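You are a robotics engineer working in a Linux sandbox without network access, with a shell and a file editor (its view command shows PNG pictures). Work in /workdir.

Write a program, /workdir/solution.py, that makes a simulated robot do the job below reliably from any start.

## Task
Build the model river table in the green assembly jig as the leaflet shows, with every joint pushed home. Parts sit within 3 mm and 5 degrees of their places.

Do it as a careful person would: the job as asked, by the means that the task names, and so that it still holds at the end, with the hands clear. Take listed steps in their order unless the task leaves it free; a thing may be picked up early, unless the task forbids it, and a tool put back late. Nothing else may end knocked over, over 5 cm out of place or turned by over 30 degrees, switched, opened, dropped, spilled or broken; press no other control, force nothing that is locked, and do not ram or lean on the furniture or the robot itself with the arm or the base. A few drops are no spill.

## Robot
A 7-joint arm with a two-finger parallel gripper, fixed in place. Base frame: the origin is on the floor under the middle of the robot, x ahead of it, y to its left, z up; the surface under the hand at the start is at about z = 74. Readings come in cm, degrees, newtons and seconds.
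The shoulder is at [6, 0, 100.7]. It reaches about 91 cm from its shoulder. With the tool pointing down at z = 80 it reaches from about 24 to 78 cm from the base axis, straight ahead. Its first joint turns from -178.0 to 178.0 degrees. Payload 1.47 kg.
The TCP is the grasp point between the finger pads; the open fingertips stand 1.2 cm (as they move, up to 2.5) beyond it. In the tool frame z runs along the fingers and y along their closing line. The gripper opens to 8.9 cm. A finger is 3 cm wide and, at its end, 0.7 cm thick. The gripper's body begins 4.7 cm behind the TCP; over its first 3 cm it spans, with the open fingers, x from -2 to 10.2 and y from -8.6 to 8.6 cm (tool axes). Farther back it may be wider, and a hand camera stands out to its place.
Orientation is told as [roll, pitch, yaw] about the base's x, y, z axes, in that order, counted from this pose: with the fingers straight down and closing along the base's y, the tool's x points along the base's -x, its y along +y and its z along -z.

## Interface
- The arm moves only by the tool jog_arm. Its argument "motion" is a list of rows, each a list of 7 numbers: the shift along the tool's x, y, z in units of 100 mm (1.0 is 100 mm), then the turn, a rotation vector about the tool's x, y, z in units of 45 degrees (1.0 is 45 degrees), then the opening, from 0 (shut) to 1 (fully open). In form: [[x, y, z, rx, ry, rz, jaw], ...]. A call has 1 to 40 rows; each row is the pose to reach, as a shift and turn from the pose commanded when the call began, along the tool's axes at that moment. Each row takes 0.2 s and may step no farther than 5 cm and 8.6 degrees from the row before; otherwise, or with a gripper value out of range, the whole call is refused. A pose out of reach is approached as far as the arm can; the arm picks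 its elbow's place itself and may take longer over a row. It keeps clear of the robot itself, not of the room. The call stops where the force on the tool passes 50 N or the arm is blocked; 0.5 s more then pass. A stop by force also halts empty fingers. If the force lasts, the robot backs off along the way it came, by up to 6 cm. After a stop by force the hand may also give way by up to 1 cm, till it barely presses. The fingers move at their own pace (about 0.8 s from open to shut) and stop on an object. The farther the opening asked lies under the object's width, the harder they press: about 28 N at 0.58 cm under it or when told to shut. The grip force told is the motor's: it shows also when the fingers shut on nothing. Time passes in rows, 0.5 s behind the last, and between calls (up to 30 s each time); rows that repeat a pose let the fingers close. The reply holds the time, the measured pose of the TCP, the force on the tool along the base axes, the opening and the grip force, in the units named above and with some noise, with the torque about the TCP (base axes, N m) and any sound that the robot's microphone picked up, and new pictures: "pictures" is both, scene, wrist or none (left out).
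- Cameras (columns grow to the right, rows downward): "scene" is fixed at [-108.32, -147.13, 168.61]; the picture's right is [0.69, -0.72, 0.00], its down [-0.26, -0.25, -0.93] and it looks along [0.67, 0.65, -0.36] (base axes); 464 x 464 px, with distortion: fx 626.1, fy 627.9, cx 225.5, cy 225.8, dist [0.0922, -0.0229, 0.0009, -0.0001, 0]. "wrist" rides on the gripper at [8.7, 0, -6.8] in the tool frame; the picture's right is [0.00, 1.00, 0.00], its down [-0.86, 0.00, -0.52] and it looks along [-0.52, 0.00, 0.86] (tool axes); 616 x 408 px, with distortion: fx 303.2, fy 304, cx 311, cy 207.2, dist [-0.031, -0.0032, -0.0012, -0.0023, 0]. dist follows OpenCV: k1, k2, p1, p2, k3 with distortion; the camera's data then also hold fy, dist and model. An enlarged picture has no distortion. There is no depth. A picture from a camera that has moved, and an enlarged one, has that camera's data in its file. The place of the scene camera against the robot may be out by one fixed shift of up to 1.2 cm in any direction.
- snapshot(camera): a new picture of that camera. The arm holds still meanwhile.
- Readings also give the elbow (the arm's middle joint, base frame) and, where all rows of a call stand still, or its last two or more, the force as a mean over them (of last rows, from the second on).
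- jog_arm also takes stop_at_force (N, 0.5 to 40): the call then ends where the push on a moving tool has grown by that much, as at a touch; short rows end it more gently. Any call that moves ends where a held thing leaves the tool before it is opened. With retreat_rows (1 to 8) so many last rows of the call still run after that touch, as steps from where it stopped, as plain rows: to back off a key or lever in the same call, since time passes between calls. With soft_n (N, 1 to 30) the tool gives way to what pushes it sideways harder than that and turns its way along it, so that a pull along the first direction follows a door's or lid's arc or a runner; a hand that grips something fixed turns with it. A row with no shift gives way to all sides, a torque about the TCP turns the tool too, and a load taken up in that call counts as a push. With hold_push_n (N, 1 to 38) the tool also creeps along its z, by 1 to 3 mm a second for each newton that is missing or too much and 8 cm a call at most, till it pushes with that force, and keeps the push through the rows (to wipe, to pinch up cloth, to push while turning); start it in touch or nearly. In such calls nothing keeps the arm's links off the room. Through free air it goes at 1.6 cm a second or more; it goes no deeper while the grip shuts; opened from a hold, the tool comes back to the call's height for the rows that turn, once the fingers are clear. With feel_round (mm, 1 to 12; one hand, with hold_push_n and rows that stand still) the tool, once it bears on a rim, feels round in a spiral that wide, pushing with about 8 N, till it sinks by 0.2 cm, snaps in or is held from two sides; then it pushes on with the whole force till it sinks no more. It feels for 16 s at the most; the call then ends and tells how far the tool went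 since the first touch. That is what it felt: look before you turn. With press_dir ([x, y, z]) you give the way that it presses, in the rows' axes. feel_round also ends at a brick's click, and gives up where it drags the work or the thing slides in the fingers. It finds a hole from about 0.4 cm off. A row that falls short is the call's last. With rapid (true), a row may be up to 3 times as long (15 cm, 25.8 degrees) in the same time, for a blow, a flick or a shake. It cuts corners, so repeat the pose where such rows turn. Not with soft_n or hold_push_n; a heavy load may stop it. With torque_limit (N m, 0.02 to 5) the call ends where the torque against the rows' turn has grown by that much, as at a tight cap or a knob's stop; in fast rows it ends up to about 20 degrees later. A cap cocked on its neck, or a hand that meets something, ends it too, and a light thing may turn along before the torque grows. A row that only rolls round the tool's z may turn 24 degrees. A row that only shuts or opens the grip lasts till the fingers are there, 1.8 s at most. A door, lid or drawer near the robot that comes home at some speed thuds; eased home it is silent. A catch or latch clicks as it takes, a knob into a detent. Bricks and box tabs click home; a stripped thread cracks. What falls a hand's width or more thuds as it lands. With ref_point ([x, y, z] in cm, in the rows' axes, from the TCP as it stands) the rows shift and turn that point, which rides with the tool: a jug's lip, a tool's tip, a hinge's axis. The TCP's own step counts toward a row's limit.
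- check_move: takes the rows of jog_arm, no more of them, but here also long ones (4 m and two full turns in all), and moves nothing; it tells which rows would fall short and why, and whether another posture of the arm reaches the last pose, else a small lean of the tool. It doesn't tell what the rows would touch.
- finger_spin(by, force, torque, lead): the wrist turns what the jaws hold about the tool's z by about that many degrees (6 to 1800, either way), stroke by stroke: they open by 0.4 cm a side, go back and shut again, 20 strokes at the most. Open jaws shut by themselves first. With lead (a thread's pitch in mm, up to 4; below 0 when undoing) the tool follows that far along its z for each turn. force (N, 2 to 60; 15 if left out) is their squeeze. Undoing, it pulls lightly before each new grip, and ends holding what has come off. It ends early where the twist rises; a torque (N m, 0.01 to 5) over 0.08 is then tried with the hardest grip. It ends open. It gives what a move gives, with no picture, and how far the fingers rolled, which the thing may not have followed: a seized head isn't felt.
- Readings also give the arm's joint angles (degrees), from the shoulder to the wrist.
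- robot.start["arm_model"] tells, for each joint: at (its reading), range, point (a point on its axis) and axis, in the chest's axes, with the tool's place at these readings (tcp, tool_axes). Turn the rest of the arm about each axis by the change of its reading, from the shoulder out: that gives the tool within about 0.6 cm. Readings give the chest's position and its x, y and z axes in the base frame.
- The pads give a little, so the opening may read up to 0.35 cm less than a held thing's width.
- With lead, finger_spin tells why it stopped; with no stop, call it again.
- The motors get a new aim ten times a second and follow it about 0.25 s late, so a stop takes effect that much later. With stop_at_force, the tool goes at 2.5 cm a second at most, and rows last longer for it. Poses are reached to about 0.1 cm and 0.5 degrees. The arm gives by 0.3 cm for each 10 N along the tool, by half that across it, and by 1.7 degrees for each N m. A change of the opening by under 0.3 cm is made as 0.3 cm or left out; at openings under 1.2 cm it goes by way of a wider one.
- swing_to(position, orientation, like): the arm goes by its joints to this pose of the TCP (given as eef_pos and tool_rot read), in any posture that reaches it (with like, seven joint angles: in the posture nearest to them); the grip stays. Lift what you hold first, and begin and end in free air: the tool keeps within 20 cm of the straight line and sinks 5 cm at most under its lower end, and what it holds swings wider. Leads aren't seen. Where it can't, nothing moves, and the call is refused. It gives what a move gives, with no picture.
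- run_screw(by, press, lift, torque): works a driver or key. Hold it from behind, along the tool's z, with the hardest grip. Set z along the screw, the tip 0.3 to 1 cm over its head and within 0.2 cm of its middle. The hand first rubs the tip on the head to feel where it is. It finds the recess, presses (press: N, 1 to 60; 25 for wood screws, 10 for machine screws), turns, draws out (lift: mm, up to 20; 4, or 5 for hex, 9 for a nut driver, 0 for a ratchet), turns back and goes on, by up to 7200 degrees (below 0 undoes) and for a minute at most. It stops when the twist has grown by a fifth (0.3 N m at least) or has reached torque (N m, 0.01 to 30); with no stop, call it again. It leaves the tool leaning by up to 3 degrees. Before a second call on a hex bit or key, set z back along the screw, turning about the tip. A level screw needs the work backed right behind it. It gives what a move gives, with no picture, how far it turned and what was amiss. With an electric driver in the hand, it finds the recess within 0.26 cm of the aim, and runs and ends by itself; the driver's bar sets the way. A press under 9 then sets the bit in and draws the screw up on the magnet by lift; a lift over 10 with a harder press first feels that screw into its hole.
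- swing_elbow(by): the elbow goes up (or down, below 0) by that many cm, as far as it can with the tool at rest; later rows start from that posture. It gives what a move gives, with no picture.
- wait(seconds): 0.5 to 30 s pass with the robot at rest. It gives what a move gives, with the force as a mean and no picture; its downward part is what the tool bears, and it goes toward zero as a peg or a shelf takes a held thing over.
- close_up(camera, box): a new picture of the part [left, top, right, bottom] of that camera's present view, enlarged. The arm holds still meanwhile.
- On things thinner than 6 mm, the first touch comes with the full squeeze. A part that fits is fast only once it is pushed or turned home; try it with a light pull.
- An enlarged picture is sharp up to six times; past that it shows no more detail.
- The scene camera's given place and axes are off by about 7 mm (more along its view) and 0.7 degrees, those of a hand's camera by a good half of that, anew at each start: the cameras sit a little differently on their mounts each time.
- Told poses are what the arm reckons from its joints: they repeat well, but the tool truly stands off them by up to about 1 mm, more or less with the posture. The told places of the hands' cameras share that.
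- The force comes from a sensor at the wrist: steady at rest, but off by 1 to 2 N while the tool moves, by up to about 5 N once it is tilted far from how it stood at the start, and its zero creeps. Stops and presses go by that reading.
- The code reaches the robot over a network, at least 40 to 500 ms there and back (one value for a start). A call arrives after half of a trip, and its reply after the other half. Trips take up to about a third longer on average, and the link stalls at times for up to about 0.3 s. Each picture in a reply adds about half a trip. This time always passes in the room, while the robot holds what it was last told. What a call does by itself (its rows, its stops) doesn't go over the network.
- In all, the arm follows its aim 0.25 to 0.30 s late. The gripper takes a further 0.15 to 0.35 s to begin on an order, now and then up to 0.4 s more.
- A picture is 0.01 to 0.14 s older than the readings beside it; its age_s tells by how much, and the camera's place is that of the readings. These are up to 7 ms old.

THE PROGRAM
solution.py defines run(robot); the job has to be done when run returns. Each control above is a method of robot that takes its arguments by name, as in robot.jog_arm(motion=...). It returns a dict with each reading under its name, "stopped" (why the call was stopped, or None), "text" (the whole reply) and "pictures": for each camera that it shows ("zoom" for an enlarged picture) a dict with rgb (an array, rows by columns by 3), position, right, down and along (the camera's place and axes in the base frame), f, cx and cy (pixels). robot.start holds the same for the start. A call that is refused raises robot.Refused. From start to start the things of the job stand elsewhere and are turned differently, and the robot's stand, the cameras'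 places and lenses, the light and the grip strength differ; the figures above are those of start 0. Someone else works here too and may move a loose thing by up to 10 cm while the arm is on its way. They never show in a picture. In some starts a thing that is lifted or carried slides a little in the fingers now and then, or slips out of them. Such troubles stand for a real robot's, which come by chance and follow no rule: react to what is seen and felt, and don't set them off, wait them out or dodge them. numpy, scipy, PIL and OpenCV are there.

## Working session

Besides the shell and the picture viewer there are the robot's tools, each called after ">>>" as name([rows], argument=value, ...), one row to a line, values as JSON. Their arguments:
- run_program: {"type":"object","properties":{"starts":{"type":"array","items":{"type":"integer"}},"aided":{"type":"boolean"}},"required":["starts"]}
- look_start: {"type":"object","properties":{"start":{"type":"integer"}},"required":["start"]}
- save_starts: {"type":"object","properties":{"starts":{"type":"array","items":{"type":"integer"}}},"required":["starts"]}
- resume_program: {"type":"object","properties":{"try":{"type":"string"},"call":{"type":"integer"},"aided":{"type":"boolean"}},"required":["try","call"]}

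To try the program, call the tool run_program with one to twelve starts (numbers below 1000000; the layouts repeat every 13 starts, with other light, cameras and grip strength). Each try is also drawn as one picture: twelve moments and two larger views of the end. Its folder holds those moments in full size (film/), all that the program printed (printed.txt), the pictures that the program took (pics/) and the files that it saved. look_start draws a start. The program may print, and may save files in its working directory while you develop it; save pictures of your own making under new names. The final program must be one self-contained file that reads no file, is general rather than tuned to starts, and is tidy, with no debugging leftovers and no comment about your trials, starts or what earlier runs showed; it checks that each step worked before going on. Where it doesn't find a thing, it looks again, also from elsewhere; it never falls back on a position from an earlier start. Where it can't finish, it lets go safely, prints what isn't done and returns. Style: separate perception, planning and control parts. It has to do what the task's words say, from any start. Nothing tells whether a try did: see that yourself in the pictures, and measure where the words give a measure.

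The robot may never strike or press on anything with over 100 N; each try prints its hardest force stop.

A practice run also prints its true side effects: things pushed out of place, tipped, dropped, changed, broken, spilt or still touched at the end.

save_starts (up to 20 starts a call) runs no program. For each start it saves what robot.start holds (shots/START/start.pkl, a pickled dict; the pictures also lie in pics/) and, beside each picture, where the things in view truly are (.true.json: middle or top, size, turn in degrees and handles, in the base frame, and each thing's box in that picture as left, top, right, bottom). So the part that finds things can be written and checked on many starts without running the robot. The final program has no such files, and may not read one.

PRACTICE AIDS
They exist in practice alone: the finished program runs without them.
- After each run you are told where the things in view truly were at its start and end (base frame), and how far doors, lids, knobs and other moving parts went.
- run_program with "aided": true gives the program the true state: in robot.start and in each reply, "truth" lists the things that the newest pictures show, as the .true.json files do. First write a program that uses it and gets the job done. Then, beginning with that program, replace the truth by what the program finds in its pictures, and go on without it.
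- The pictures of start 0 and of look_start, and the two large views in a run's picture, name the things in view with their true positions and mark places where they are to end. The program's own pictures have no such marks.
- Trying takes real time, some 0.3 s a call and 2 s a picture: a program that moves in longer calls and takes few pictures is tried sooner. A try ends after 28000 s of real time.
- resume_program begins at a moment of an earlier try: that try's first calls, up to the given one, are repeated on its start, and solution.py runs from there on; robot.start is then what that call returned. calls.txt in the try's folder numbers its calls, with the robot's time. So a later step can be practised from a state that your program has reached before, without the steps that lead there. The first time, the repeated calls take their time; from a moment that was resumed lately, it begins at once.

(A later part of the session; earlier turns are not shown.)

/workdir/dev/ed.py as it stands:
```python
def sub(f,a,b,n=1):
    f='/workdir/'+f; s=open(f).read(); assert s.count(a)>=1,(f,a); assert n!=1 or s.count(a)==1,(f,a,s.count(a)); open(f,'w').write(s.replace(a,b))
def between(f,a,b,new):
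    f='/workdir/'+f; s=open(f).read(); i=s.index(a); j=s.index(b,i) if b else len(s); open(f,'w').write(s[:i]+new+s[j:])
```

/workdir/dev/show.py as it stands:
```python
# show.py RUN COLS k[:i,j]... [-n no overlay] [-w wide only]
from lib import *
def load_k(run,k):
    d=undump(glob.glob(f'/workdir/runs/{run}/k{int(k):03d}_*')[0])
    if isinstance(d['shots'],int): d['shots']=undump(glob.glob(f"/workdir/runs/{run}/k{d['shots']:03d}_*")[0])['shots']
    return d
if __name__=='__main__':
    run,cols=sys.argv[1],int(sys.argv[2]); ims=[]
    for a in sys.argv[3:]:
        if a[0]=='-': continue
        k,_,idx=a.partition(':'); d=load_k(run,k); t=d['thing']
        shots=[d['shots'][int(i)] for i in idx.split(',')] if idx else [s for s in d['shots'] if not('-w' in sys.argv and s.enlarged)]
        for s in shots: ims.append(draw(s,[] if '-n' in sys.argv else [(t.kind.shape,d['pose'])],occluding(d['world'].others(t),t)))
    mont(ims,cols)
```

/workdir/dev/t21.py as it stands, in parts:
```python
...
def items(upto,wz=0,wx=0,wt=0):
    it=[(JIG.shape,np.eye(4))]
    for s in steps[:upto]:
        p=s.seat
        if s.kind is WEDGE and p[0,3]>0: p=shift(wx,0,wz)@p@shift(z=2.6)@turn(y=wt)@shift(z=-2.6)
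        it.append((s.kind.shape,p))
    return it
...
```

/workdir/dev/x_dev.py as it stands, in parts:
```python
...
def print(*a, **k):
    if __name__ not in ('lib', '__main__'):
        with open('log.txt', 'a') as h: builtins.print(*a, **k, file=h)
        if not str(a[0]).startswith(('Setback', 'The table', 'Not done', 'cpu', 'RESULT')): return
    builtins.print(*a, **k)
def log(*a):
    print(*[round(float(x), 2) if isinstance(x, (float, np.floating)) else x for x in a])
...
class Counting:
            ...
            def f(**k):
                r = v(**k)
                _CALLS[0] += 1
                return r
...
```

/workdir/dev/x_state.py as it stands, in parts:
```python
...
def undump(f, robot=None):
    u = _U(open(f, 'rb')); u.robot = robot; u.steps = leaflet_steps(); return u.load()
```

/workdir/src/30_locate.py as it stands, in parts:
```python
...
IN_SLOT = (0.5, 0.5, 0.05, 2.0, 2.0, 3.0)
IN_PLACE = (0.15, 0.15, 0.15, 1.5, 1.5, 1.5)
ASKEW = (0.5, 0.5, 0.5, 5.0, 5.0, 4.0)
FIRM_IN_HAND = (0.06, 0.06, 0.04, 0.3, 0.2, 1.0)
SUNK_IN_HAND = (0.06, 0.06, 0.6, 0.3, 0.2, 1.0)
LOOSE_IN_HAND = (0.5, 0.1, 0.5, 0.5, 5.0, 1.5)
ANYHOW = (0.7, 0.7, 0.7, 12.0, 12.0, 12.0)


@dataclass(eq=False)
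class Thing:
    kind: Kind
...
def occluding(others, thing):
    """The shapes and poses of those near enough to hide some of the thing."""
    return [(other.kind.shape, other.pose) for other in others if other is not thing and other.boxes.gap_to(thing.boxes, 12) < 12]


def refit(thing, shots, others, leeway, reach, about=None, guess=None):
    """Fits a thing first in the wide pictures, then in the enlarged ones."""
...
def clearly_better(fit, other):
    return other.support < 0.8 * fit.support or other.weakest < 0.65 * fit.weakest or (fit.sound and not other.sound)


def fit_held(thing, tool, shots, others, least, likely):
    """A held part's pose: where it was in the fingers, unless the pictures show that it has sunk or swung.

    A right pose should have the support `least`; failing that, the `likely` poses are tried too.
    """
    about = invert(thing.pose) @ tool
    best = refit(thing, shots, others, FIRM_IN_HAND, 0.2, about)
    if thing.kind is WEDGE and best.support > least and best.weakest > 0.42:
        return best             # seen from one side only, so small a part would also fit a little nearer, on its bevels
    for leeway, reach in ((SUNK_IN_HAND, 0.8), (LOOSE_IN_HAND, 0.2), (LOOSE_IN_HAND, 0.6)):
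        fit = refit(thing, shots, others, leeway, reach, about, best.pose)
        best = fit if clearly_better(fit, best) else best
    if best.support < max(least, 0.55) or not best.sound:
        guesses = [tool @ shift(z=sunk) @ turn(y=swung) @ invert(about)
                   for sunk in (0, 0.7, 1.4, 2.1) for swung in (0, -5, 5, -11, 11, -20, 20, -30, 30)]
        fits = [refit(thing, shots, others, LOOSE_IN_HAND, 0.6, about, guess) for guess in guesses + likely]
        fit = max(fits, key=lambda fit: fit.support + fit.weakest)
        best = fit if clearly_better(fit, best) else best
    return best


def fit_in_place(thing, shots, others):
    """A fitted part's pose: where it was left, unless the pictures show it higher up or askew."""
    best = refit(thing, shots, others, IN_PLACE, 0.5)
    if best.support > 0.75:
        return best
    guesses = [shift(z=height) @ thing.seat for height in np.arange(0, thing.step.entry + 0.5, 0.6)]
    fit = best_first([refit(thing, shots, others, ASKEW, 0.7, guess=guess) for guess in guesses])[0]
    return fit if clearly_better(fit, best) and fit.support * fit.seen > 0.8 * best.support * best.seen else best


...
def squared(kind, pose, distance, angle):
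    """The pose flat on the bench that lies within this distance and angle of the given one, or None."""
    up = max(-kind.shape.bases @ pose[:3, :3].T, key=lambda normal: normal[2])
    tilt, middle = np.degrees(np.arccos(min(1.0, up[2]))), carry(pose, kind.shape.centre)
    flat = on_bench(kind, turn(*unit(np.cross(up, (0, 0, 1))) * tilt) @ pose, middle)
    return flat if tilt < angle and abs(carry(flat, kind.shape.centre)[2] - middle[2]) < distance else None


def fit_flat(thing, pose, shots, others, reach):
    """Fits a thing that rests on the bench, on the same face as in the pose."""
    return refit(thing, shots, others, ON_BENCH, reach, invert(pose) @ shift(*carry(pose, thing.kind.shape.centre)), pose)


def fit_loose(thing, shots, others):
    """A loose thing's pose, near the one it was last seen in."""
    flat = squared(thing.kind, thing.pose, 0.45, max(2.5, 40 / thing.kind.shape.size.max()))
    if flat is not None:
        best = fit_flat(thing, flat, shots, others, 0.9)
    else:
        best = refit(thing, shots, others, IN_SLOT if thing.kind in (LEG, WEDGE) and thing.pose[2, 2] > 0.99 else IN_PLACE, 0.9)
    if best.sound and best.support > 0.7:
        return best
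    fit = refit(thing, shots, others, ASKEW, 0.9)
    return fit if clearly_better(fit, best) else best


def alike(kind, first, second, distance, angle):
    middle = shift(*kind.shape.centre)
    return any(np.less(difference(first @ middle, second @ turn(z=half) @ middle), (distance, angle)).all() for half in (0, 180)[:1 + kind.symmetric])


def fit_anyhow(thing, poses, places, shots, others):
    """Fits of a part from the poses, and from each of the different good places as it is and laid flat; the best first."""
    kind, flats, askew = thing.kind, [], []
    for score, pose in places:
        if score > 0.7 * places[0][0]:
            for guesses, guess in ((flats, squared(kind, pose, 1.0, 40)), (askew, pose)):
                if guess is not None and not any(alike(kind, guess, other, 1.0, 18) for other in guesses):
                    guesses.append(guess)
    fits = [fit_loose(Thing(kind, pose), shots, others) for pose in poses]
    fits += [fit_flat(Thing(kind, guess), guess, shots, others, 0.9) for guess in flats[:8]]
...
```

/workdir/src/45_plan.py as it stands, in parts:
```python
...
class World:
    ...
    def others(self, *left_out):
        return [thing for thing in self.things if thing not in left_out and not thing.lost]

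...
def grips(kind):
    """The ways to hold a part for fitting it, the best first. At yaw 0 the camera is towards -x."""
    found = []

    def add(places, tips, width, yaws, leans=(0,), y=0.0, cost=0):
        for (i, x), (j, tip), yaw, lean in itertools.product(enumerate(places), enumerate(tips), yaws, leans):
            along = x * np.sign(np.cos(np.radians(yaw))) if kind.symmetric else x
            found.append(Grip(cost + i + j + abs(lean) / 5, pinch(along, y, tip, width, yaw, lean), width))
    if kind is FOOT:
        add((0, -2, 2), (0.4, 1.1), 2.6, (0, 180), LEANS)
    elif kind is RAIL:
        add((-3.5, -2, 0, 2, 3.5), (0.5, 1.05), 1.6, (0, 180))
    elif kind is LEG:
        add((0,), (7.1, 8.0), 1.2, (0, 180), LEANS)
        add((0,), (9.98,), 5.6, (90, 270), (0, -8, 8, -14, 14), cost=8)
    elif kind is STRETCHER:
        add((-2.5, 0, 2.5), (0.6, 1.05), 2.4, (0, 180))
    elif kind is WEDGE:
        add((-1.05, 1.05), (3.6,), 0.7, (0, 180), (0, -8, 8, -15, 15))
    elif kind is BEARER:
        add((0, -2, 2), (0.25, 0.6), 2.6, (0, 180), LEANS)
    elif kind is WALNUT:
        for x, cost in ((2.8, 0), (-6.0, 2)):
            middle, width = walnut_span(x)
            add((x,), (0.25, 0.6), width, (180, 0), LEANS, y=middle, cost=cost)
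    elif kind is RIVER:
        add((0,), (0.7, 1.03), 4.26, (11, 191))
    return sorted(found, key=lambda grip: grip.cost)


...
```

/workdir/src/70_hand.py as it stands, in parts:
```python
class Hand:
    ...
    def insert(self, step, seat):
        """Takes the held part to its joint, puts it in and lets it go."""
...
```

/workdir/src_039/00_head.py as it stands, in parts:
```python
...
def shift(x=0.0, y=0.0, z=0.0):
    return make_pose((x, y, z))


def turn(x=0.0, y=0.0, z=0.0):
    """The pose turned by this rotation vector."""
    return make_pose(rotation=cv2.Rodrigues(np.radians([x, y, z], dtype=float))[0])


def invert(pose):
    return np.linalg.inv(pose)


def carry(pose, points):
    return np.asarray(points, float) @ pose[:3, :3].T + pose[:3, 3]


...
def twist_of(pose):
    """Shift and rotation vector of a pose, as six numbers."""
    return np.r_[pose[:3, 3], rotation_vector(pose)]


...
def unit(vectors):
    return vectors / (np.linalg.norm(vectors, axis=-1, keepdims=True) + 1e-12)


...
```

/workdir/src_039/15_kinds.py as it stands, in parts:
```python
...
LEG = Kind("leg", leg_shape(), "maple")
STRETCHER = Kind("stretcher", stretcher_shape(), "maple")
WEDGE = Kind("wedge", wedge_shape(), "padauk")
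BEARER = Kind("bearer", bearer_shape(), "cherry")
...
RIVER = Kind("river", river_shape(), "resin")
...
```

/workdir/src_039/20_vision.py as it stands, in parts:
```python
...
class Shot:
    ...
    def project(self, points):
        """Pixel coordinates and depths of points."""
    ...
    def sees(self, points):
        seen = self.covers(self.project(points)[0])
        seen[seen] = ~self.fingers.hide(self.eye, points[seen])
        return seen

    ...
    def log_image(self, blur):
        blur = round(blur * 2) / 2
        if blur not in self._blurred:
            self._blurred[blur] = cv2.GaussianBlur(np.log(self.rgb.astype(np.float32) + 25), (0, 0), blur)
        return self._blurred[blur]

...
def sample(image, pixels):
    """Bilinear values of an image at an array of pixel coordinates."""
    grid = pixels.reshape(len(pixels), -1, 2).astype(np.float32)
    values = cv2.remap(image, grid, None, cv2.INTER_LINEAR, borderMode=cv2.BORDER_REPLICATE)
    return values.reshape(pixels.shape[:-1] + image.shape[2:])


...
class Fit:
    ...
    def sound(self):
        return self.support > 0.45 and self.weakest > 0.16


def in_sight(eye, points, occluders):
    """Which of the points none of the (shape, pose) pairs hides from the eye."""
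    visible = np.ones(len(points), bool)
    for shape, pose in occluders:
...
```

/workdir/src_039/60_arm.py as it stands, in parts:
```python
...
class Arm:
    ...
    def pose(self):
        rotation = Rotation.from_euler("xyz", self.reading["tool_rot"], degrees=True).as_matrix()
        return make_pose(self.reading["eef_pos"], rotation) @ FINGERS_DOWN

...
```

```bash
cd /workdir; cat > dev/tflip.py <<'E'
from show import *
from multiprocessing import Pool
def votes(pose, shots, others):
    out=[]
    occ=[(STRETCHER.shape,pose)]+occluding(others,Thing(STRETCHER,pose))
    for shot, (height, sign), end in itertools.product(shots, ((2.2, 1), (0.0, -1)), (-1, 1)):
        points = carry(pose, [(end * x, 0, height) for x in (10.6, 11.34, 11.9)])
        facing = sign*pose[:3,2]@unit(shot.eye-points[0])
        if facing>0.3 and shot.sees(points).all() and in_sight(shot.eye, points, occ).all():
            hole, probe, solid = sample(shot.log_image(1), shot.project(points)[0][None])[0]
            out.append((int(shot.enlarged), sign, round(float(facing),2), round(float(np.linalg.norm(probe-solid)),2), round(float(np.linalg.norm(probe-hole)),2)))
    return out
def one(f):
    d=undump(f)
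    if isinstance(d['shots'],int): return ''
    t=d['thing']; p=d['pose']; oth=d['world'].others(t)
    fl=p@shift(z=1.1)@turn(x=180)@shift(z=-1.1)
    a,b=(refit(Thing(STRETCHER,q),d['shots'],oth,IN_PLACE,0.3) for q in (p,fl))
    return f"{f[14:-14]} up {p[2,2]:.1f} {a.support:.3f} {b.support:.3f} {votes(p,d['shots'],oth)}"
fs=sorted(glob.glob('/workdir/runs/040_*/k*_sight_stretcher.pkl')+glob.glob('/workdir/runs/040_*/k*_found_stretcher.pkl')+glob.glob('/workdir/runs/039_*/k*_found_stretcher.pkl'))
with Pool(2) as p:
    for s in p.imap(one,fs): print(s)
E
cd dev; time python3 tflip.py
```

```text
039_start39/k023_found up 1.0 0.942 0.941 [(0, 1, 0.58, 0.88, 1.02), (0, 1, 0.95, 2.21, 0.11), (1, 1, 0.58, 1.17, 0.44), (0, 1, 0.96, 2.11, 0.12), (0, 1, 0.58, 1.06, 0.72), (1, 1, 0.58, 1.27, 0.43), (0, 1, 0.83, 1.55, 0.1), (0, 1, 0.62, 0.99, 0.58), (1, 1, 0.62, 1.12, 0.59), (1, 1, 0.83, 1.64, 0.04)]
040_start50/k046_sight up 1.0 0.981 0.971 [(0, 1, 1.0, 1.95, 0.67), (0, 1, 0.57, 1.3, 0.61), (1, 1, 0.57, 1.51, 0.21), (1, 1, 1.0, 2.16, 0.4)]
040_start50/k179_found up -1.0 0.303 0.297 [(0, -1, 0.83, 0.5, 0.41), (0, -1, 0.51, 0.35, 0.44), (1, -1, 0.51, 0.46, 0.5), (1, -1, 0.83, 0.58, 0.11), (0, -1, 0.56, 0.03, 0.05), (0, -1, 0.84, 0.18, 0.07), (1, -1, 0.56, 0.02, 0.07), (1, -1, 0.84, 0.16, 0.02), (0, -1, 0.74, 0.03, 0.02), (1, -1, 0.74, 0.01, 0.01)]
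040_start50/k185_found up 1.0 0.656 0.626 []
040_start50/k188_found up 0.3 0.355 0.355 []
040_start50/k196_found up 1.0 0.315 0.321 [(0, 1, 0.51, 0.48, 0.25), (0, 1, 0.83, 0.2, 0.09), (1, 1, 0.51, 0.86, 0.0), (1, 1, 0.83, 0.17, 0.01), (0, 1, 0.85, 0.11, 0.19), (0, 1, 0.56, 0.02, 0.29), (1, 1, 0.56, 0.05, 0.39), (1, 1, 0.85, 0.06, 0.03)]
040_start50/k203_found up 0.1 0.216 0.217 []
040_start50/k210_found up -0.9 0.184 0.159 []
040_start50/k218_found up -1.0 0.302 0.299 [(0, -1, 0.86, 0.48, 0.45), (0, -1, 0.54, 0.06, 0.21), (1, -1, 0.54, 0.16, 0.2), (1, -1, 0.86, 0.5, 0.45), (0, -1, 0.71, 0.09, 0.2), (0, -1, 0.94, 0.22, 0.1), (1, -1, 0.71, 0.04, 0.2), (1, -1, 0.94, 0.16, 0.18), (0, -1, 0.39, 0.09, 0.12), (1, -1, 0.39, 0.15, 0.07)]
040_start50/k225_found up -0.3 0.391 0.391 []
040_start50/k240_found up 0.0 0.401 0.392 []
040_start50/k247_found up 0.4 0.224 0.224 [(0, 1, 0.62, 0.37, 0.14), (1, 1, 0.62, 0.58, 0.16)]
040_start50/k264_found up 1.0 0.462 0.471 []
040_start51/k024_sight up 1.0 0.967 0.963 [(0, 1, 0.57, 0.93, 0.87), (1, 1, 0.57, 1.34, 0.33)]
040_start52/k021_sight up 1.0 0.975 0.953 [(0, 1, 1.0, 1.74, 0.75), (0, 1, 0.58, 0.77, 1.2), (1, 1, 0.58, 1.16, 0.53)]
040_start52/k024_found up 0.0 0.739 0.739 [(0, 1, 0.81, 0.01, 1.36), (0, 1, 0.47, 0.4, 1.0), (1, 1, 0.47, 0.02, 1.43), (1, 1, 0.81, 0.01, 1.3), (0, -1, 0.66, 0.95, 0.54), (0, -1, 0.91, 0.92, 0.04), (1, -1, 0.66, 1.04, 0.29), (1, -1, 0.91, 0.91, 0.18), (0, -1, 0.39, 0.31, 0.02), (1, -1, 0.39, 0.58, 0.22)]
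040_start52/k030_sight up 0.0 0.988 0.988 []
040_start52/k033_sight up -0.0 0.901 0.964 [(0, 1, 0.99, 0.02, 0.27), (1, 1, 0.99, 0.01, 0.5)]
040_start52/k036_sight up 1.0 0.905 0.959 [(0, 1, 1.0, 0.0, 1.98), (0, 1, 0.58, 0.03, 2.2), (1, 1, 0.58, 0.0, 1.74)]
040_start52/k107_found up -1.0 0.841 0.807 [(0, -1, 0.58, 0.15, 2.35), (0, -1, 0.96, 0.37, 1.14), (1, -1, 0.58, 0.01, 2.3), (0, -1, 0.99, 0.04, 1.31), (1, -1, 0.99, 0.03, 1.31), (0, -1, 0.48, 0.19, 1.5), (0, -1, 0.63, 0.32, 1.96), (1, -1, 0.48, 0.0, 2.19), (1, -1, 0.63, 0.62, 1.48)]
040_start52/k113_sight up -1.0 0.848 0.824 [(0, -1, 0.75, 0.08, 2.44), (0, -1, 0.99, 1.37, 0.07), (1, -1, 0.75, 0.01, 2.34), (1, -1, 0.99, 1.34, 0.05), (0, -1, 0.43, 0.15, 1.6), (0, -1, 0.69, 0.33, 1.55), (1, -1, 0.43, 0.01, 1.82), (1, -1, 0.69, 0.52, 1.14)]
040_start52/k116_sight up -0.0 0.881 0.843 [(0, 1, 0.97, 2.01, 0.16), (1, 1, 0.97, 1.7, 0.26)]
040_start52/k119_sight up 1.0 0.985 0.967 [(0, 1, 1.0, 2.03, 0.33), (0, 1, 0.58, 1.13, 0.55), (1, 1, 0.58, 1.09, 0.39)]
040_start53/k021_sight up 1.0 0.964 0.963 [(0, 1, 1.0, 1.78, 0.87), (0, 1, 0.58, 0.74, 1.09), (1, 1, 0.58, 1.1, 0.54)]
040_start53/k024_found up -1.0 0.914 0.905 [(0, -1, 0.58, 0.78, 0.9), (0, -1, 0.93, 2.12, 0.05), (1, -1, 0.58, 1.13, 0.7), (1, -1, 0.93, 2.25, 0.04), (0, -1, 0.99, 1.8, 0.24), (0, -1, 0.75, 0.95, 1.17), (1, -1, 0.75, 1.4, 0.68), (1, -1, 0.99, 1.79, 0.61), (0, -1, 0.63, 0.63, 0.69), (0, -1, 0.86, 1.56, 0.04), (1, -1, 0.63, 1.05, 0.33), (1, -1, 0.86, 1.72, 0.24)]
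040_start53/k030_sight up -1.0 0.907 0.923 [(0, -1, 0.85, 1.35, 0.68), (1, -1, 0.85, 1.17, 0.79), (0, -1, 0.58, 0.89, 0.78), (0, -1, 0.93, 2.17, 0.06), (1, -1, 0.58, 1.18, 0.67), (1, -1, 0.93, 2.21, 0.1), (0, -1, 0.93, 2.3, 0.05), (0, -1, 0.58, 0.86, 0.99), (1, -1, 0.58, 1.4, 0.58), (1, -1, 0.93, 2.36, 0.16)]
040_start53/k033_sight up 0.0 0.890 0.973 [(0, 1, 0.97, 0.06, 1.22), (1, 1, 0.97, 0.06, 1.21)]
040_start53/k036_sight up 1.0 0.910 0.964 [(0, 1, 1.0, 0.02, 2.86), (0, 1, 0.58, 0.05, 1.95), (1, 1, 0.58, 0.01, 1.79), (0, 1, 0.75, 0.02, 2.25), (0, 1, 0.99, 0.01, 2.03), (1, 1, 0.75, 0.01, 2.07), (1, 1, 0.99, 0.01, 2.21), (0, 1, 0.99, 0.03, 2.1), (0, 1, 0.75, 0.05, 1.77), (1, 1, 0.75, 0.01, 1.87), (1, 1, 0.99, 0.01, 2.15)]
040_start53/k059_found up -0.0 0.727 0.746 [(0, 1, 0.77, 0.05, 1.13), (0, 1, 0.49, 0.34, 0.68), (1, 1, 0.49, 0.02, 1.08), (1, 1, 0.77, 0.0, 1.3), (0, -1, 0.73, 0.74, 0.22), (0, -1, 0.4, 0.44, 0.44), (1, -1, 0.4, 0.69, 0.2), (1, -1, 0.73, 0.95, 0.2)]
040_start53/k065_sight up -0.0 0.918 0.917 []
040_start53/k068_sight up -0.0 0.892 0.952 [(0, 1, 0.97, 0.04, 0.36), (1, 1, 0.97, 0.03, 0.35)]
040_start53/k071_sight up 1.0 0.748 0.770 [(0, 1, 0.58, 0.13, 2.25), (0, 1, 1.0, 0.03, 3.07), (1, 1, 0.58, 0.01, 2.24), (0, 1, 0.58, 0.13, 2.08), (0, 1, 0.96, 0.04, 2.71), (1, 1, 0.58, 0.01, 2.14), (0, 1, 0.95, 0.01, 2.13), (0, 1, 0.58, 0.11, 1.51), (1, 1, 0.58, 0.02, 1.61)]
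040_start54/k033_sight up 1.0 0.981 0.944 [(0, 1, 1.0, 1.92, 0.74), (0, 1, 0.57, 1.01, 0.85), (1, 1, 0.57, 1.12, 0.63)]
040_start55/k026_sight up 1.0 0.972 0.956 [(0, 1, 1.0, 1.79, 0.51), (0, 1, 0.58, 0.99, 1.01), (1, 1, 0.58, 1.33, 0.5)]
040_start56/k038_sight up 1.0 0.983 0.969 [(0, 1, 1.0, 1.86, 0.9), (0, 1, 0.59, 0.85, 1.07), (1, 1, 0.59, 1.18, 0.62), (1, 1, 1.0, 2.18, 0.3)]
040_start58/k034_sight up 1.0 0.986 0.961 [(0, 1, 1.0, 1.73, 0.7), (0, 1, 0.56, 1.02, 0.98), (1, 1, 0.56, 1.28, 0.45)]
040_start59/k021_sight up 1.0 0.964 0.958 [(0, 1, 1.0, 1.58, 1.1), (0, 1, 0.58, 0.94, 0.94), (1, 1, 0.58, 1.34, 0.38), (1, 1, 1.0, 1.73, 0.81)]
040_start60/k021_sight up 1.0 0.973 0.963 [(0, 1, 1.0, 1.84, 0.69), (0, 1, 0.59, 1.16, 0.85), (1, 1, 0.59, 1.29, 0.5)]
040_start61/k021_sight up 1.0 0.990 0.956 [(0, 1, 1.0, 1.89, 0.66), (0, 1, 0.59, 1.07, 0.9), (1, 1, 0.59, 1.23, 0.56)]
real	0m12.791s
user	0m19.619s
sys	0m0.660s
```

```bash
cd /workdir; grep -n "k19[6-9]\]\|k20[0-9]\]\|k21[0-9]\]\|k22[0-2]\]" runs/040_start52/log.txt | cut -c1-170 | head -40; echo; grep -n "k10[3-9]\]\|k110\]" runs/040_start58/log.txt | cut -c1-170; cat dev/ed.py
```

```text
554:[k196] inspect bearer [ 0.04  0.04  0.    0.    0.31 -0.07] 0.66 0.48 327.0 0.01
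555:[k197] inspect bearer [ 0.   -0.04 -0.02 -0.02 -0.53 -0.57] 0.69 0.52 316.8 0.01
558:[k198] sight walnut half [ 0.19  0.07 -0.05  0.   -0.01  0.13] 0.86 0.83
561:[k199] hold [-0.    0.03 -0.04  0.03  0.01  0.08] 0.93 0.83
562:[k200] hold [0.12 0.04 0.32 0.   5.98 0.21] 0.8 0.33
566:[k201] hold [-0.01  0.01 -0.05 -0.06  0.12 -0.2 ] 0.74 0.38
567:[k202] hold [ 0.01 -0.01 -0.   -0.02  0.07  0.02] 0.77 0.38
571:[k203] hold [ 0.    0.01 -0.01 -0.02  0.14 -0.01] 0.77 0.38
572:[k204] hold [ 0.    0.   -0.   -0.03  0.07  0.  ] 0.75 0.38
576:[k205] hold [-0.   -0.   -0.01 -0.01  0.13 -0.02] 0.75 0.38
577:[k206] hold [ 0.    0.    0.   -0.02  0.07 -0.  ] 0.75 0.37
581:[k207] hold [-0.01 -0.   -0.   -0.02  0.08  0.01] 0.76 0.37
582:[k208] hold [ 0.02 -0.   -0.   -0.03  0.04  0.01] 0.72 0.36
586:[k209] hold [-0.01 -0.   -0.   -0.01  0.11 -0.01] 0.76 0.36
587:[k210] hold [ 0.   -0.   -0.   -0.03  0.05  0.01] 0.73 0.35
591:[k211] hold [-0.   -0.   -0.   -0.02  0.08  0.  ] 0.73 0.36
592:[k212] hold [ 0.   -0.   -0.   -0.03  0.04  0.01] 0.72 0.32
596:[k213] hold [ 0.    0.   -0.   -0.03  0.05 -0.  ] 0.72 0.33
597:[k214] hold [-0.   -0.   -0.01 -0.03  0.06  0.02] 0.7 0.29
601:[k215] hold [-0.    0.    0.01 -0.01  0.08 -0.04] 0.72 0.33
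602:[k216] hold [ 0.   -0.    0.   -0.03  0.05  0.02] 0.72 0.3
606:[k217] hold [ 0.    0.   -0.   -0.02  0.08 -0.01] 0.74 0.33
607:[k218] hold [ 0.   -0.    0.   -0.02  0.05  0.02] 0.7 0.27
611:[k219] hold [-0.    0.   -0.01 -0.01  0.14 -0.02] 0.73 0.31
615:[k220] hold [-0.77 -0.05  0.17 -0.24 -0.12  0.02] 0.92 0.84
619:[k221] inspect foot [-0.01  0.07  0.01 -0.1  -0.3  -0.33] 0.72 0.51 75.8 0.02
620:[k222] inspect foot [ 0.05  0.07 -0.01 -0.16  0.07 -0.09] 0.76 0.63 70.0 0.02

268:[k103] inspect bearer [ 0.01 -0.02 -0.03  0.02  0.08 -0.3 ] 0.63 0.5 268.6 0.01
271:[k104] sight walnut half [ 0.15  0.03 -0.04  0.01 -0.02  0.12] 0.86 0.78
274:[k105] hold [-0.01  0.03 -0.02 -0.02 -0.05 -0.05] 0.88 0.83
275:[k106] hold [ 0.42 -0.11 -0.42  0.39  0.61 -1.69] 0.67 0.38
279:[k107] hold [ 0.01 -0.04 -0.12  0.1   4.94 -0.35] 0.66 0.3
280:[k108] hold [-0.25  0.15  0.59 -0.37 -8.46  2.1 ] 0.89 0.63
285:[k109] inspect walnut half [ 0.01 -0.1  -0.01 -0.88 -0.   -0.58] 0.6 0.5 471.5 0.01
286:[k110] inspect bearer [-0.05 -0.17 -0.04  0.    1.07 -0.39] 0.67 0.43 329.2 0.01
def sub(f,a,b,n=1):
    f='/workdir/'+f; s=open(f).read(); assert s.count(a)>=1,(f,a); assert n!=1 or s.count(a)==1,(f,a,s.count(a)); open(f,'w').write(s.replace(a,b))
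def between(f,a,b,new):
    f='/workdir/'+f; s=open(f).read(); i=s.index(a); j=s.index(b,i) if b else len(s); open(f,'w').write(s[:i]+new+s[j:])
```

```bash
cd /workdir; cat > dev/tw.py <<'E'
import glob,re,collections,numpy as np
D=collections.defaultdict(list)
for r in sorted(glob.glob('/workdir/runs/03[89]_*')+glob.glob('/workdir/runs/040_*')):
    L=open(r+'/log.txt').read()
    names={int(f.split('/')[-1][1:4]):f.split('_')[-1][:-4] for f in glob.glob(r+'/k*_hold_*')}
    for k,s,w in re.findall(r'\[k(\d+)\] hold \[.*?\] ([\d.]+) ([\d.-]+)',L):
        if int(k) in names: D[names[int(k)]].append((float(s),float(w)))
for n,v in D.items():
    v=np.array(v); print(n,len(v),np.percentile(v[:,0],[2,10,25,50]).round(2),np.percentile(v[:,1],[2,10,25,50]).round(2),(v[:,1]<0.45).sum())
E
python3 dev/tw.py
cat > dev/th.py <<'E'
from show import *
for run,k in (('040_start52',200),('040_start52',201),('040_start52',214),('040_start58',106),('040_start58',107)):
    d=load_k(run,k); t=d['thing']; shots=d['shots']; tool=shots[0].tool; oth=d['world'].others(t)
    best=refit(t,shots,oth,FIRM_IN_HAND,0.2,invert(t.pose)@tool,d['pose'])
    print(run,k,round(best.support,2),round(best.weakest,2))
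    about=invert(t.pose)@tool
    for x,z in ((-1.2,0),(-0.6,0),(0.6,0),(1.2,0),(0,0.5),(0,-0.5)):
      for base,nm in ((best.pose,'best'),(t.pose,'old')):
        t0=time.time()
        f=refit(t,shots,oth,LOOSE_IN_HAND,0.6,about,tool@shift(x,0,z)@invert(tool)@base)
        print('  ',nm,x,z,round(f.support,2),round(f.weakest,2),twist_of(invert(tool)@f.pose@invert(best.pose)@tool),round(time.time()-t0,2))
E
cd dev; python3 th.py
```

```text
foot 164 [0.8  0.83 0.85 0.87] [0.62 0.7  0.75 0.8 ] 0
footrail 103 [0.75 0.78 0.82 0.89] [0.53 0.62 0.66 0.69] 0
leg 267 [0.47 0.57 0.72 0.75] [0.23 0.35 0.45 0.52] 66
stretcher 93 [0.83 0.88 0.91 0.94] [0.37 0.63 0.74 0.84] 5
wedge 378 [0.59 0.68 0.75 0.86] [0.21 0.49 0.58 0.79] 29
bearer 140 [0.62 0.65 0.67 0.7 ] [0.47 0.5  0.53 0.56] 1
walnuthalf 160 [0.7  0.75 0.86 0.9 ] [0.3  0.37 0.65 0.79] 23
river 68 [0.34 0.8  0.83 0.86] [0.06 0.57 0.61 0.69] 3
040_start52 200 0.78 0.38
   best -1.2 0 0.86 0.68 [-0.691 -0.037  0.126 -0.327 -0.219 -0.001] 0.12
   old -1.2 0 0.86 0.71 [-0.692 -0.037  0.126 -0.314 -0.226 -0.002] 0.12
   best -0.6 0 0.87 0.73 [-0.694 -0.041  0.127 -0.415 -0.212 -0.001] 0.12
   old -0.6 0 0.87 0.72 [-0.695 -0.04   0.127 -0.392 -0.221 -0.005] 0.12
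   best 0.6 0 0.77 0.33 [ 0.002  0.001 -0.021 -0.134 -0.261 -0.058] 0.1
   old 0.6 0 0.77 0.35 [ 0.003  0.004 -0.026 -0.089 -0.307 -0.075] 0.11
   best 1.2 0 0.7 0.01 [ 0.884  0.011 -0.12  -0.098  0.66   0.241] 0.11
   old 1.2 0 0.73 0.17 [ 0.21   0.009 -0.056 -0.076 -0.201 -0.044] 0.1
   best 0 0.5 0.79 0.33 [-0.001  0.001 -0.021 -0.148 -0.281 -0.061] 0.11
   old 0 0.5 0.78 0.35 [ 0.001  0.003 -0.023 -0.106 -0.298 -0.069] 0.11
   best 0 -0.5 0.77 0.35 [ 0.002  0.003 -0.025 -0.122 -0.298 -0.07 ] 0.11
   old 0 -0.5 0.87 0.72 [-0.693 -0.041  0.125 -0.396 -0.216 -0.003] 0.11
040_start52 201 0.76 0.38
   best -1.2 0 0.9 0.79 [-0.711 -0.044  0.167 -0.255  0.181  0.08 ] 0.13
   old -1.2 0 0.9 0.79 [-0.711 -0.042  0.165 -0.185  0.174  0.071] 0.13
   best -0.6 0 0.9 0.79 [-0.709 -0.044  0.166 -0.253  0.181  0.08 ] 0.13
   old -0.6 0 0.9 0.79 [-0.709 -0.042  0.165 -0.197  0.177  0.074] 0.13
   best 0.6 0 0.75 0.33 [ 0.008 -0.002 -0.005 -0.068  0.061  0.019] 0.11
   old 0.6 0 0.76 0.33 [ 0.007  0.001 -0.005  0.003  0.049  0.007] 0.12
   best 1.2 0 0.67 0.01 [ 0.891 -0.    -0.098 -0.086  1.13   0.381] 0.12
   old 1.2 0 0.66 0.01 [ 0.905  0.003 -0.102 -0.013  1.141  0.377] 0.12
   best 0 0.5 0.76 0.33 [ 0.005 -0.002 -0.003 -0.073  0.06   0.02 ] 0.14
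   old 0 0.5 0.75 0.33 [ 0.004 -0.001 -0.002 -0.013  0.05   0.011] 0.15
   best 0 -0.5 0.88 0.78 [-0.706 -0.043  0.163 -0.238  0.186  0.08 ] 0.16
   old 0 -0.5 0.76 0.33 [ 0.005  0.    -0.005  0.001  0.05   0.008] 0.15
040_start52 214 0.7 0.28
   best -1.2 0 0.88 0.48 [-0.752 -0.054  0.191 -0.419  0.107  0.097] 0.15
   old -1.2 0 0.88 0.58 [-0.75  -0.052  0.19  -0.366  0.114  0.093] 0.14
   best -0.6 0 0.88 0.48 [-0.75  -0.054  0.19  -0.428  0.112  0.099] 0.15
   old -0.6 0 0.89 0.55 [-0.749 -0.052  0.189 -0.368  0.112  0.092] 0.15
   best 0.6 0 0.71 0.23 [ 0.003 -0.007  0.008 -0.121  0.078  0.038] 0.14
   old 0.6 0 0.7 0.25 [ 0.003 -0.003  0.003 -0.043  0.042  0.015] 0.13
   best 1.2 0 0.65 0.0 [ 0.695  0.006 -0.111 -0.124  0.467  0.173] 0.12
   old 1.2 0 0.71 0.01 [ 0.862  0.002 -0.11  -0.042  0.866  0.3  ] 0.11
   best 0 0.5 0.7 0.23 [ 0.    -0.007  0.009 -0.126  0.081  0.041] 0.1
   old 0 0.5 0.69 0.24 [ 0.001 -0.004  0.006 -0.06   0.065  0.027] 0.09
   best 0 -0.5 0.89 0.49 [-0.749 -0.053  0.187 -0.419  0.105  0.095] 0.1
   old 0 -0.5 0.69 0.23 [ 0.002 -0.    -0.002 -0.02   0.016  0.002] 0.09
040_start58 106 0.68 0.52
   best -1.2 0 0.69 0.4 [-0.06   0.011  0.011  0.138  0.267 -0.008] 0.08
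   old -1.2 0 0.84 0.58 [-0.25   0.122  0.49  -0.622 -7.706  1.989] 0.08
   best -0.6 0 0.67 0.37 [-0.024  0.008  0.003  0.161  0.124 -0.041] 0.08
   old -0.6 0 0.87 0.58 [-0.233  0.122  0.488 -0.625 -7.811  1.954] 0.08
   best 0.6 0 0.67 0.42 [ 0.027  0.001 -0.009  0.162 -0.05  -0.064] 0.09
   old 0.6 0 0.86 0.56 [-0.164  0.123  0.488 -0.642 -8.313  1.772] 0.08
   best 1.2 0 0.64 0.2 [ 0.226 -0.042  0.2    0.145  2.528 -0.213] 0.08
   old 1.2 0 0.84 0.54 [-0.154  0.122  0.488 -0.634 -8.371  1.761] 0.07
   best 0 0.5 0.67 0.38 [ 0.002  0.005  0.001  0.171 -0.051 -0.034] 0.07
   old 0 0.5 0.86 0.56 [-0.178  0.122  0.489 -0.637 -8.231  1.796] 0.07
   best 0 -0.5 0.68 0.41 [ 0.011  0.002 -0.005  0.146 -0.03  -0.041] 0.07
   old 0 -0.5 0.68 0.31 [-0.037  0.004  0.01  -0.177  0.104  0.031] 0.07
040_start58 107 0.64 0.29
   best -1.2 0 0.58 0.23 [-0.329  0.016  0.105  0.265  1.717  0.522] 0.1
   old -1.2 0 0.62 0.24 [-0.507  0.004  0.18   0.046  1.845  0.375] 0.09
   best -0.6 0 0.65 0.29 [-0.043  0.02   0.006  0.099  0.211 -0.139] 0.08
   old -0.6 0 0.65 0.29 [-0.044  0.022  0.004 -0.019  0.185 -0.157] 0.08
   best 0.6 0 0.68 0.28 [ 0.032 -0.017  0.004  0.136  0.069  0.108] 0.09
   old 0.6 0 0.64 0.29 [ 0.019  0.015 -0.012 -0.026 -0.105 -0.192] 0.08
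   best 1.2 0 0.64 0.22 [ 0.312 -0.073  0.124 -0.03   1.163  0.025] 0.09
   old 1.2 0 0.68 0.31 [ 0.071 -0.024 -0.009 -0.015 -0.119  0.082] 0.1
   best 0 0.5 0.66 0.3 [-0.011  0.018 -0.001  0.103  0.034 -0.156] 0.09
   old 0 0.5 0.84 0.54 [-0.289  0.172  0.604 -0.251 -8.942  1.984] 0.1
   best 0 -0.5 0.65 0.3 [-0.009  0.017 -0.005  0.069  0.003 -0.15 ] 0.1
   old 0 -0.5 0.66 0.29 [-0.007  0.019 -0.009 -0.028  0.007 -0.176] 0.09
```

```bash
cd /workdir; cp -r src /tmp/src_040; python3 - <<'E'
import sys; sys.path.insert(0,'dev')
from ed import *
between('src/30_locate.py','def fit_held','def fit_in_place','''def fit_held(thing, tool, shots, others, least, likely):
    """A held part's pose: where it was in the fingers, unless the pictures show that it has sunk or swung.

    A right pose should have the support `least`; failing that, the `likely` poses are tried too.
    """
    about = invert(thing.pose) @ tool
    firm = best = refit(thing, shots, others, FIRM_IN_HAND, 0.2, about)
    if thing.kind is WEDGE and best.support > least and best.weakest > 0.42:
        return best             # seen from one side only, so small a part would also fit a little nearer, on its bevels
    for leeway, reach in ((SUNK_IN_HAND, 0.8), (LOOSE_IN_HAND, 0.2), (LOOSE_IN_HAND, 0.6)):
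        fit = refit(thing, shots, others, leeway, reach, about, best.pose)
        best = fit if clearly_better(fit, best) else best
    doubtful = thing.kind not in (LEG, WEDGE) and (best is not firm or best.weakest < 0.45)
    if doubtful or best.support < max(least, 0.55) or not best.sound:
        guesses = [tool @ shift(aside, 0, sunk) @ turn(y=swung) @ invert(about) for aside, sunk, swung in SLIDES]
        fit = max((refit(thing, shots, others, LOOSE_IN_HAND, 0.6, about, guess) for guess in guesses + likely), key=lambda fit: fit.merit)
        best = fit if clearly_better(fit, best) or (best is not firm and fit.merit > best.merit + 0.15) else best
    return best


''')
sub('src/30_locate.py','ANYHOW = (0.7, 0.7, 0.7, 12.0, 12.0, 12.0)\n','''ANYHOW = (0.7, 0.7, 0.7, 12.0, 12.0, 12.0)
# Ways in which a part may have slid in the fingers: aside, down, and swung.
SLIDES = [*itertools.product((0,), (0, 0.7, 1.4, 2.1), (0, -5, 5, -11, 11, -20, 20, -30, 30)),
          *itertools.product((-0.7, 0.7), (0, 0.7), (0, -6, 6))]
''')
sub('src/20_vision.py','''        return self.support > 0.45 and self.weakest > 0.16
''','''        return self.support > 0.45 and self.weakest > 0.16

    @property
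    def merit(self):
        return self.support + self.weakest
''')
between('src/30_locate.py','def fit_loose','def alike','''def fit_loose(thing, shots, others):
    """A loose thing's pose, near the one it was last seen in."""
    flat = squared(thing.kind, thing.pose, 0.45, max(2.5, 40 / thing.kind.shape.size.max()))
    if flat is not None:
        best = fit_flat(thing, flat, shots, others, 0.9)
    else:
        best = refit(thing, shots, others, IN_SLOT if thing.kind in (LEG, WEDGE) and thing.pose[2, 2] > 0.99 else IN_PLACE, 0.9)
    if not (best.sound and best.support > 0.7):
        fit = refit(thing, shots, others, ASKEW, 0.9)
        best = fit if clearly_better(fit, best) else best
    if thing.kind is STRETCHER and best.sound and is_upside_down(best.pose, shots, occluding(others, thing)):
        best.pose = best.pose @ shift(z=2.2) @ turn(x=180)
    return best


def is_upside_down(pose, shots, occluders):
    """Whether the pictures show the stretcher the other way up than the pose: its slots are longer in its top."""
    vote = 0.0
    for shot, (height, face), end in itertools.product(shots, ((2.2, 1), (0.0, -1)), (-1, 1)):
        points = carry(pose, [(end * x, 0, height) for x in (10.6, 11.34, 11.9)])
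        if shot.enlarged and shot.sees(points).all() and in_sight(shot.eye, points, [(STRETCHER.shape, pose)] + occluders).all():
            slot, telling, solid = sample(shot.log_image(1), shot.project(points)[0][None])[0]
            vote += face * (np.linalg.norm(telling - solid) - 0.35 * np.linalg.norm(slot - solid))
    return vote < -0.1


''')
E
cat > dev/th2.py <<'E'
from show import *
from multiprocessing import Pool
import re
def one(a):
    run,k,s,w=a
    d=load_k(run,k); t=d['thing']; shots=d['shots']; tool=shots[0].tool
    if t.kind in (LEG,WEDGE): return
    f=fit_held(t,tool,shots,d['world'].others(t),0.62 if t.kind is not BEARER else 0.52,[])
    tw=twist_of(invert(tool)@f.pose@invert(d['pose'])@tool)
    return f'{run} {k} {t.kind.name} old {s} {w} new {f.support:.2f} {f.weakest:.2f} {tw.round(2)}'
jobs=[]
for r in sorted(glob.glob('/workdir/runs/03[89]_*')+glob.glob('/workdir/runs/040_*')):
    L=open(r+'/log.txt').read()
    for k,v,s,w in re.findall(r'\[k(\d+)\] hold \[(.*?)\] ([\d.]+) ([\d.-]+)',L):
        v=np.array(v.split(),float)
        if glob.glob(r+f'/k{int(k):03d}_*') and (float(w)<0.45 or np.abs(v[:3]).max()>0.15 or np.abs(v[3:]).max()>2) and not('040_start52' in r and 203<int(k)<219): jobs.append((r.split('/')[-1],k,s,w))
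print(len(jobs))
with Pool(2) as p:
    for s in p.imap(one,jobs):
        if s: print(s)
E
cd dev; time python3 th2.py
```

```text
178
038_start26 124 walnut half old 0.92 0.84 new 0.92 0.84 [-0. -0.  0.  0. -0.  0.]
038_start30 90 walnut half old 0.82 0.62 new 0.95 0.92 [-0.03 -0.02  0.08  0.06  0.99  0.19]
038_start30 98 walnut half old 0.58 0.17 new 0.72 0.23 [  0.68   0.14  -0.75   0.08 -10.49  -1.83]
038_start32 24 stretcher old 0.94 0.67 new 0.98 0.89 [-0.02  0.    0.01 -0.02  0.63 -0.05]
038_start33 86 walnut half old 0.87 0.71 new 0.87 0.71 [ 0.  0.  0.  0.  0. -0.]
038_start36 65 bearer old 0.72 0.65 new 0.72 0.65 [ 0. -0. -0.  0. -0. -0.]
038_start37 14 foot rail old 0.98 0.98 new 0.98 0.98 [-0.  0. -0.  0.  0.  0.]
038_start38 3 foot old 0.76 0.47 new 0.76 0.47 [ 0.  0. -0.  0.  0.  0.]
039_start31 18 foot old 0.89 0.84 new 0.89 0.84 [ 0.  0. -0. -0. -0.  0.]
039_start37 99 bearer old 0.65 0.53 new 0.65 0.53 [ 0.  0.  0.  0. -0.  0.]
039_start37 119 walnut half old 0.91 0.81 new 0.91 0.81 [-0. -0.  0.  0.  0. -0.]
039_start40 7 foot old 0.9 0.86 new 0.90 0.86 [ 0. -0.  0. -0.  0. -0.]
039_start40 88 bearer old 0.74 0.59 new 0.74 0.59 [0. 0. 0. 0. 0. 0.]
039_start40 102 walnut half old 0.9 0.65 new 0.90 0.65 [ 0. -0.  0. -0. -0.  0.]
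039_start40 114 river old 0.9 0.79 new 0.90 0.79 [-0.  0.  0.  0.  0. -0.]
039_start41 19 foot rail old 0.97 0.96 new 0.97 0.96 [-0.  0.  0. -0. -0.  0.]
039_start42 128 walnut half old 0.96 0.9 new 0.96 0.90 [ 0. -0. -0. -0.  0. -0.]
039_start43 11 foot old 0.83 0.68 new 0.83 0.68 [-0. -0. -0. -0.  0. -0.]
039_start46 3 foot old 0.89 0.8 new 0.89 0.80 [-0.  0.  0. -0.  0. -0.]
039_start46 142 bearer old 0.68 0.53 new 0.68 0.53 [ 0. -0.  0. -0.  0. -0.]
039_start48 11 foot rail old 0.89 0.71 new 0.89 0.71 [ 0.  0.  0.  0. -0. -0.]
039_start48 93 walnut half old 0.88 0.49 new 0.88 0.49 [ 0.  0.  0.  0.  0. -0.]
039_start48 100 walnut half old 0.9 0.77 new 0.90 0.77 [ 0.  0.  0.  0. -0.  0.]
039_start48 126 river old 0.34 0.06 new 0.37 0.08 [-0.08  0.    0.   -0.07  4.43 -0.23]
039_start48 132 river old 0.3 0.06 new 0.37 0.06 [-0.35 -0.12 -0.45 -0.16  9.23 -0.97]
039_start48 136 river old 0.34 0.06 new 0.36 0.06 [-0.19 -0.02 -0.04 -0.22  5.57 -0.86]
040_start50 147 walnut half old 0.95 0.8 new 0.95 0.80 [ 0.  0.  0. -0.  0. -0.]
040_start51 115 walnut half old 0.92 0.86 new 0.92 0.86 [-0. -0. -0. -0.  0.  0.]
040_start52 11 foot rail old 0.87 0.73 new 0.87 0.73 [ 0. -0.  0. -0.  0. -0.]
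040_start52 114 stretcher old 0.83 0.32 new 0.90 0.57 [-0.09 -0.    0.05 -0.06  0.8  -0.05]
040_start52 200 walnut half old 0.8 0.33 new 0.88 0.74 [-0.68 -0.04  0.12 -0.45 -0.27 -0.02]
040_start52 201 walnut half old 0.74 0.38 new 0.90 0.81 [-0.71 -0.04  0.16 -0.23  0.23  0.08]
040_start52 202 walnut half old 0.77 0.38 new 0.91 0.77 [-0.71 -0.05  0.17 -0.37  0.2   0.11]
040_start52 203 walnut half old 0.77 0.38 new 0.89 0.75 [-0.72 -0.05  0.17 -0.3   0.26  0.1 ]
040_start52 219 walnut half old 0.73 0.31 new 0.90 0.74 [-0.76 -0.04  0.17 -0.38 -0.03  0.03]
040_start52 220 walnut half old 0.92 0.84 new 0.92 0.84 [-0.  0.  0.  0.  0.  0.]
040_start53 38 stretcher old 0.83 0.42 new 0.87 0.59 [ 0.    0.    0.    0.01 -0.   -0.  ]
040_start53 69 stretcher old 0.88 0.39 new 0.90 0.39 [ 0.   -0.    0.   -0.01  0.   -0.  ]
040_start53 72 stretcher old 0.86 0.37 new 0.89 0.48 [-0.01 -0.   -0.    0.    0.    0.  ]
040_start53 73 stretcher old 0.84 0.35 new 0.86 0.44 [-0.03  0.   -0.    0.    0.01 -0.  ]
040_start54 7 foot old 0.82 0.78 new 0.82 0.78 [-0. -0.  0.  0. -0. -0.]
040_start54 19 foot rail old 0.99 0.99 new 0.99 0.99 [ 0.  0.  0.  0. -0.  0.]
040_start54 137 walnut half old 0.92 0.72 new 0.92 0.72 [ 0.  0. -0. -0.  0. -0.]
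040_start54 139 walnut half old 0.94 0.78 new 0.94 0.78 [ 0. -0.  0.  0.  0.  0.]
040_start55 2 walnut half old 0.88 0.78 new 0.88 0.78 [-0. -0.  0. -0.  0. -0.]
040_start56 100 bearer old 0.7 0.65 new 0.70 0.65 [-0.  0. -0.  0.  0. -0.]
040_start56 104 bearer old 0.66 0.36 new 0.66 0.36 [ 0.  0.  0.  0. -0.  0.]
040_start56 125 walnut half old 0.75 0.48 new 0.92 0.75 [ 0.26  0.01 -0.15 -0.13 -1.89 -0.13]
040_start57 12 foot old 0.86 0.72 new 0.86 0.72 [ 0. -0. -0.  0. -0.  0.]
040_start57 20 foot rail old 0.87 0.74 new 0.87 0.74 [-0.  0.  0. -0.  0.  0.]
040_start58 12 foot rail old 0.95 0.69 new 0.98 0.96 [-0.01 -0.   -0.01 -0.02  0.28 -0.01]
040_start58 88 bearer old 0.67 0.51 new 0.67 0.51 [0. 0. 0. 0. 0. 0.]
040_start58 106 walnut half old 0.67 0.38 new 0.88 0.55 [-0.16  0.12  0.48 -0.62 -8.33  1.78]
040_start58 107 walnut half old 0.66 0.3 new 0.86 0.59 [-0.27  0.16  0.61 -0.21 -9.02  2.04]
040_start58 108 walnut half old 0.89 0.63 new 0.89 0.63 [ 0. -0.  0. -0. -0.  0.]
real	2m12.723s
user	4m7.740s
sys	0m0.547s
```

```bash
cd /workdir; grep -n -A22 "k125\]" runs/039_start48/log.txt | cut -c1-190 | head -60; echo ....; grep -n -B4 -A8 "k98\]" runs/038_start30/log.txt | cut -c1-170
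```

```text
295:[k125] sight river [-0.17  0.03 -0.1  -0.01 -0.11 -0.21] 0.83 0.59
296-clasp 38.0 6.26 [ 0.17 -0.65 -0.74] [-0.83  0.01 -2.31]
297-at grip river 38.0 6.26 True [-0.03  0.01 -0.03 -0.08  0.1  -0.24] 0.85 0.64 [-0.05 -0.07  0.25 -1.73  0.32  0.39]
298-shut 4.4 4.26 25.2 [-1.4, -0.5, 0.4]
299-[k126] hold [ 0.63  0.05 -0.28  0.03 29.95  1.22] 0.34 0.06
300-Setback: the river is not held well.
301-[c1315]
302-[k127] search river 6 [np.float32(0.97)] [0.71 0.71 0.71 0.71 0.31 0.28 0.25 0.43]
303-[k128] found [ 59.31  30.54  74.7  111.24 141.42  -0.04] [-0.  0. -1.] 0.55 0.41
304-[c1369]
305-==== drag river [3. 0.] [ 0.  0. -1.] t 2005.1
306-stopped: stopped in row 11: the force on the tool changed by as much as was asked; the commanded pose now lies on the row's line, as far along as the tool got 1.13 0.14 [0.7, -0.5, 0.6] 
307-touch [-0.05  0.03 -0.13 -0.    0.1   0.1 ] [0.7, -0.5, 0.6]
308-dragged [ 0.01  0.06 -0.12 -0.1   0.    0.  ] [-1.4, 0.1, 4.5]
309-[c1377]
310-[k129] search river 6 [np.float32(0.96)] [0.75 0.75 0.75 0.75 0.74 0.74 0.28 0.27]
311-[k130] found [  61.82   30.63   74.72 -143.24  108.96   -0.26] [ 0. -0. -1.] 0.6 0.5
312-[c1429]
313-==== relocate river t 2108.6
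314-[k131] sight river [-0.08  0.03 -0.08 -0.13 -0.12 -0.22] 0.84 0.68
315-clasp 38.0 6.26 [ 0.19 -0.64 -0.74] [-0.83  0.01 -2.31]
316-at grip river 38.0 6.26 True [ 0.01 -0.05  0.02 -0.07 -0.1   0.08] 0.86 0.56 [-0.01 -0.08  0.2  -1.89 -0.23  0.37]
317-shut 4.4 4.26 25.5 [-1.0, -0.2, -0.1]
....
253-[k97] sight walnut half [-0.02  0.02 -0.04  0.   -0.01 -0.12] 0.87 0.78
254-at grip walnut half 0.0 6.57 True [-0.01  0.   -0.02  0.1   0.01 -0.  ] 0.77 0.6 [-0.    0.01 -0.05 -0.52 -0.27 -0.12]
255-shut 4.96 4.97 24.8 [0.4, 0.0, 0.1]
256-stopped: stopped in row 1: the held thing left the tool; the commanded pose is now the measured one 0.03 0.18 [0.1, -0.2, 0.1] 3.44
257:[k98] hold [-0.   -0.12  2.13  0.07 -0.01  2.03] 0.58 0.17
258-stopped: stopped in row 7: the force on the tool changed by as much as was asked; the commanded pose now lies on the row's line, as far along as the tool got 1.49 0.1
259-Setback: the walnut half slipped out of the fingers.
260-[c1077]
261-loose river 0.8 0.73 547.25 0.17
262-[k99] search walnut half 6 [np.float32(0.95)] [0.75 0.74 0.74 0.49 0.49 0.43 0.4  0.31]
263-[k100] found [  33.42   57.46   74.66   -0.22    0.18 -132.32] [ 0. -0.  1.] 0.75 0.53
264-[c1133]
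265-==== step 11 walnut half t 1604.7
```

```bash
cd /workdir; sed -n '317,400p' runs/039_start48/log.txt | cut -c1-170; python3 - <<'E'
import sys; sys.path.insert(0,'dev')
s=open('/workdir/src/45_plan.py').read()
print(s[s.index('    if kind is RIVER:\n        return [Handle'):][:200])
E
cd dev; python3 show.py 039_start48 2 125:0 126:0 131:0 132:0
```

```text
shut 4.4 4.26 25.5 [-1.0, -0.2, -0.1]
[k132] hold [ 0.81  0.14  0.29 -0.01 24.62  2.56] 0.3 0.06
Setback: the river is not held well.
[c1459]
[k133] search river 6 [np.float32(0.96)] [0.74 0.73 0.73 0.73 0.29 0.25 0.23 0.23]
[k134] found [ 61.7   30.57  74.73 108.8  143.11  -0.  ] [-0.  0. -1.] 0.6 0.47
[c1512]
==== relocate river t 2243.2
[k135] sight river [ 0.02 -0.02 -0.07  0.14  0.19 -0.27] 0.85 0.64
clasp 38.0 6.26 [ 0.19 -0.64 -0.74] [ 0.83 -0.01 -2.31]
at grip river 38.0 6.26 True [ 0.03 -0.03  0.02  0.01  0.1   0.22] 0.83 0.61 [0.04 0.07 0.24 1.71 0.23 0.36]
shut 4.4 4.26 25.3 [-0.6, -0.3, -0.2]
[k136] hold [ 0.76  0.02 -0.22  0.12 28.22  1.91] 0.34 0.06
Setback: the river is not held well.
[c1542]
Not done: fitting a river
cpu 302 MB 467
    if kind is RIVER:
        return [Handle(turn(z=11) @ frame, size) for frame, size in bar((0,), 4.26, 1.6)]
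    if kind is LEG:
        return ([Handle(shift(z=z) @ turn(z=90), (1.2, 5.6, 1.55)) f
```

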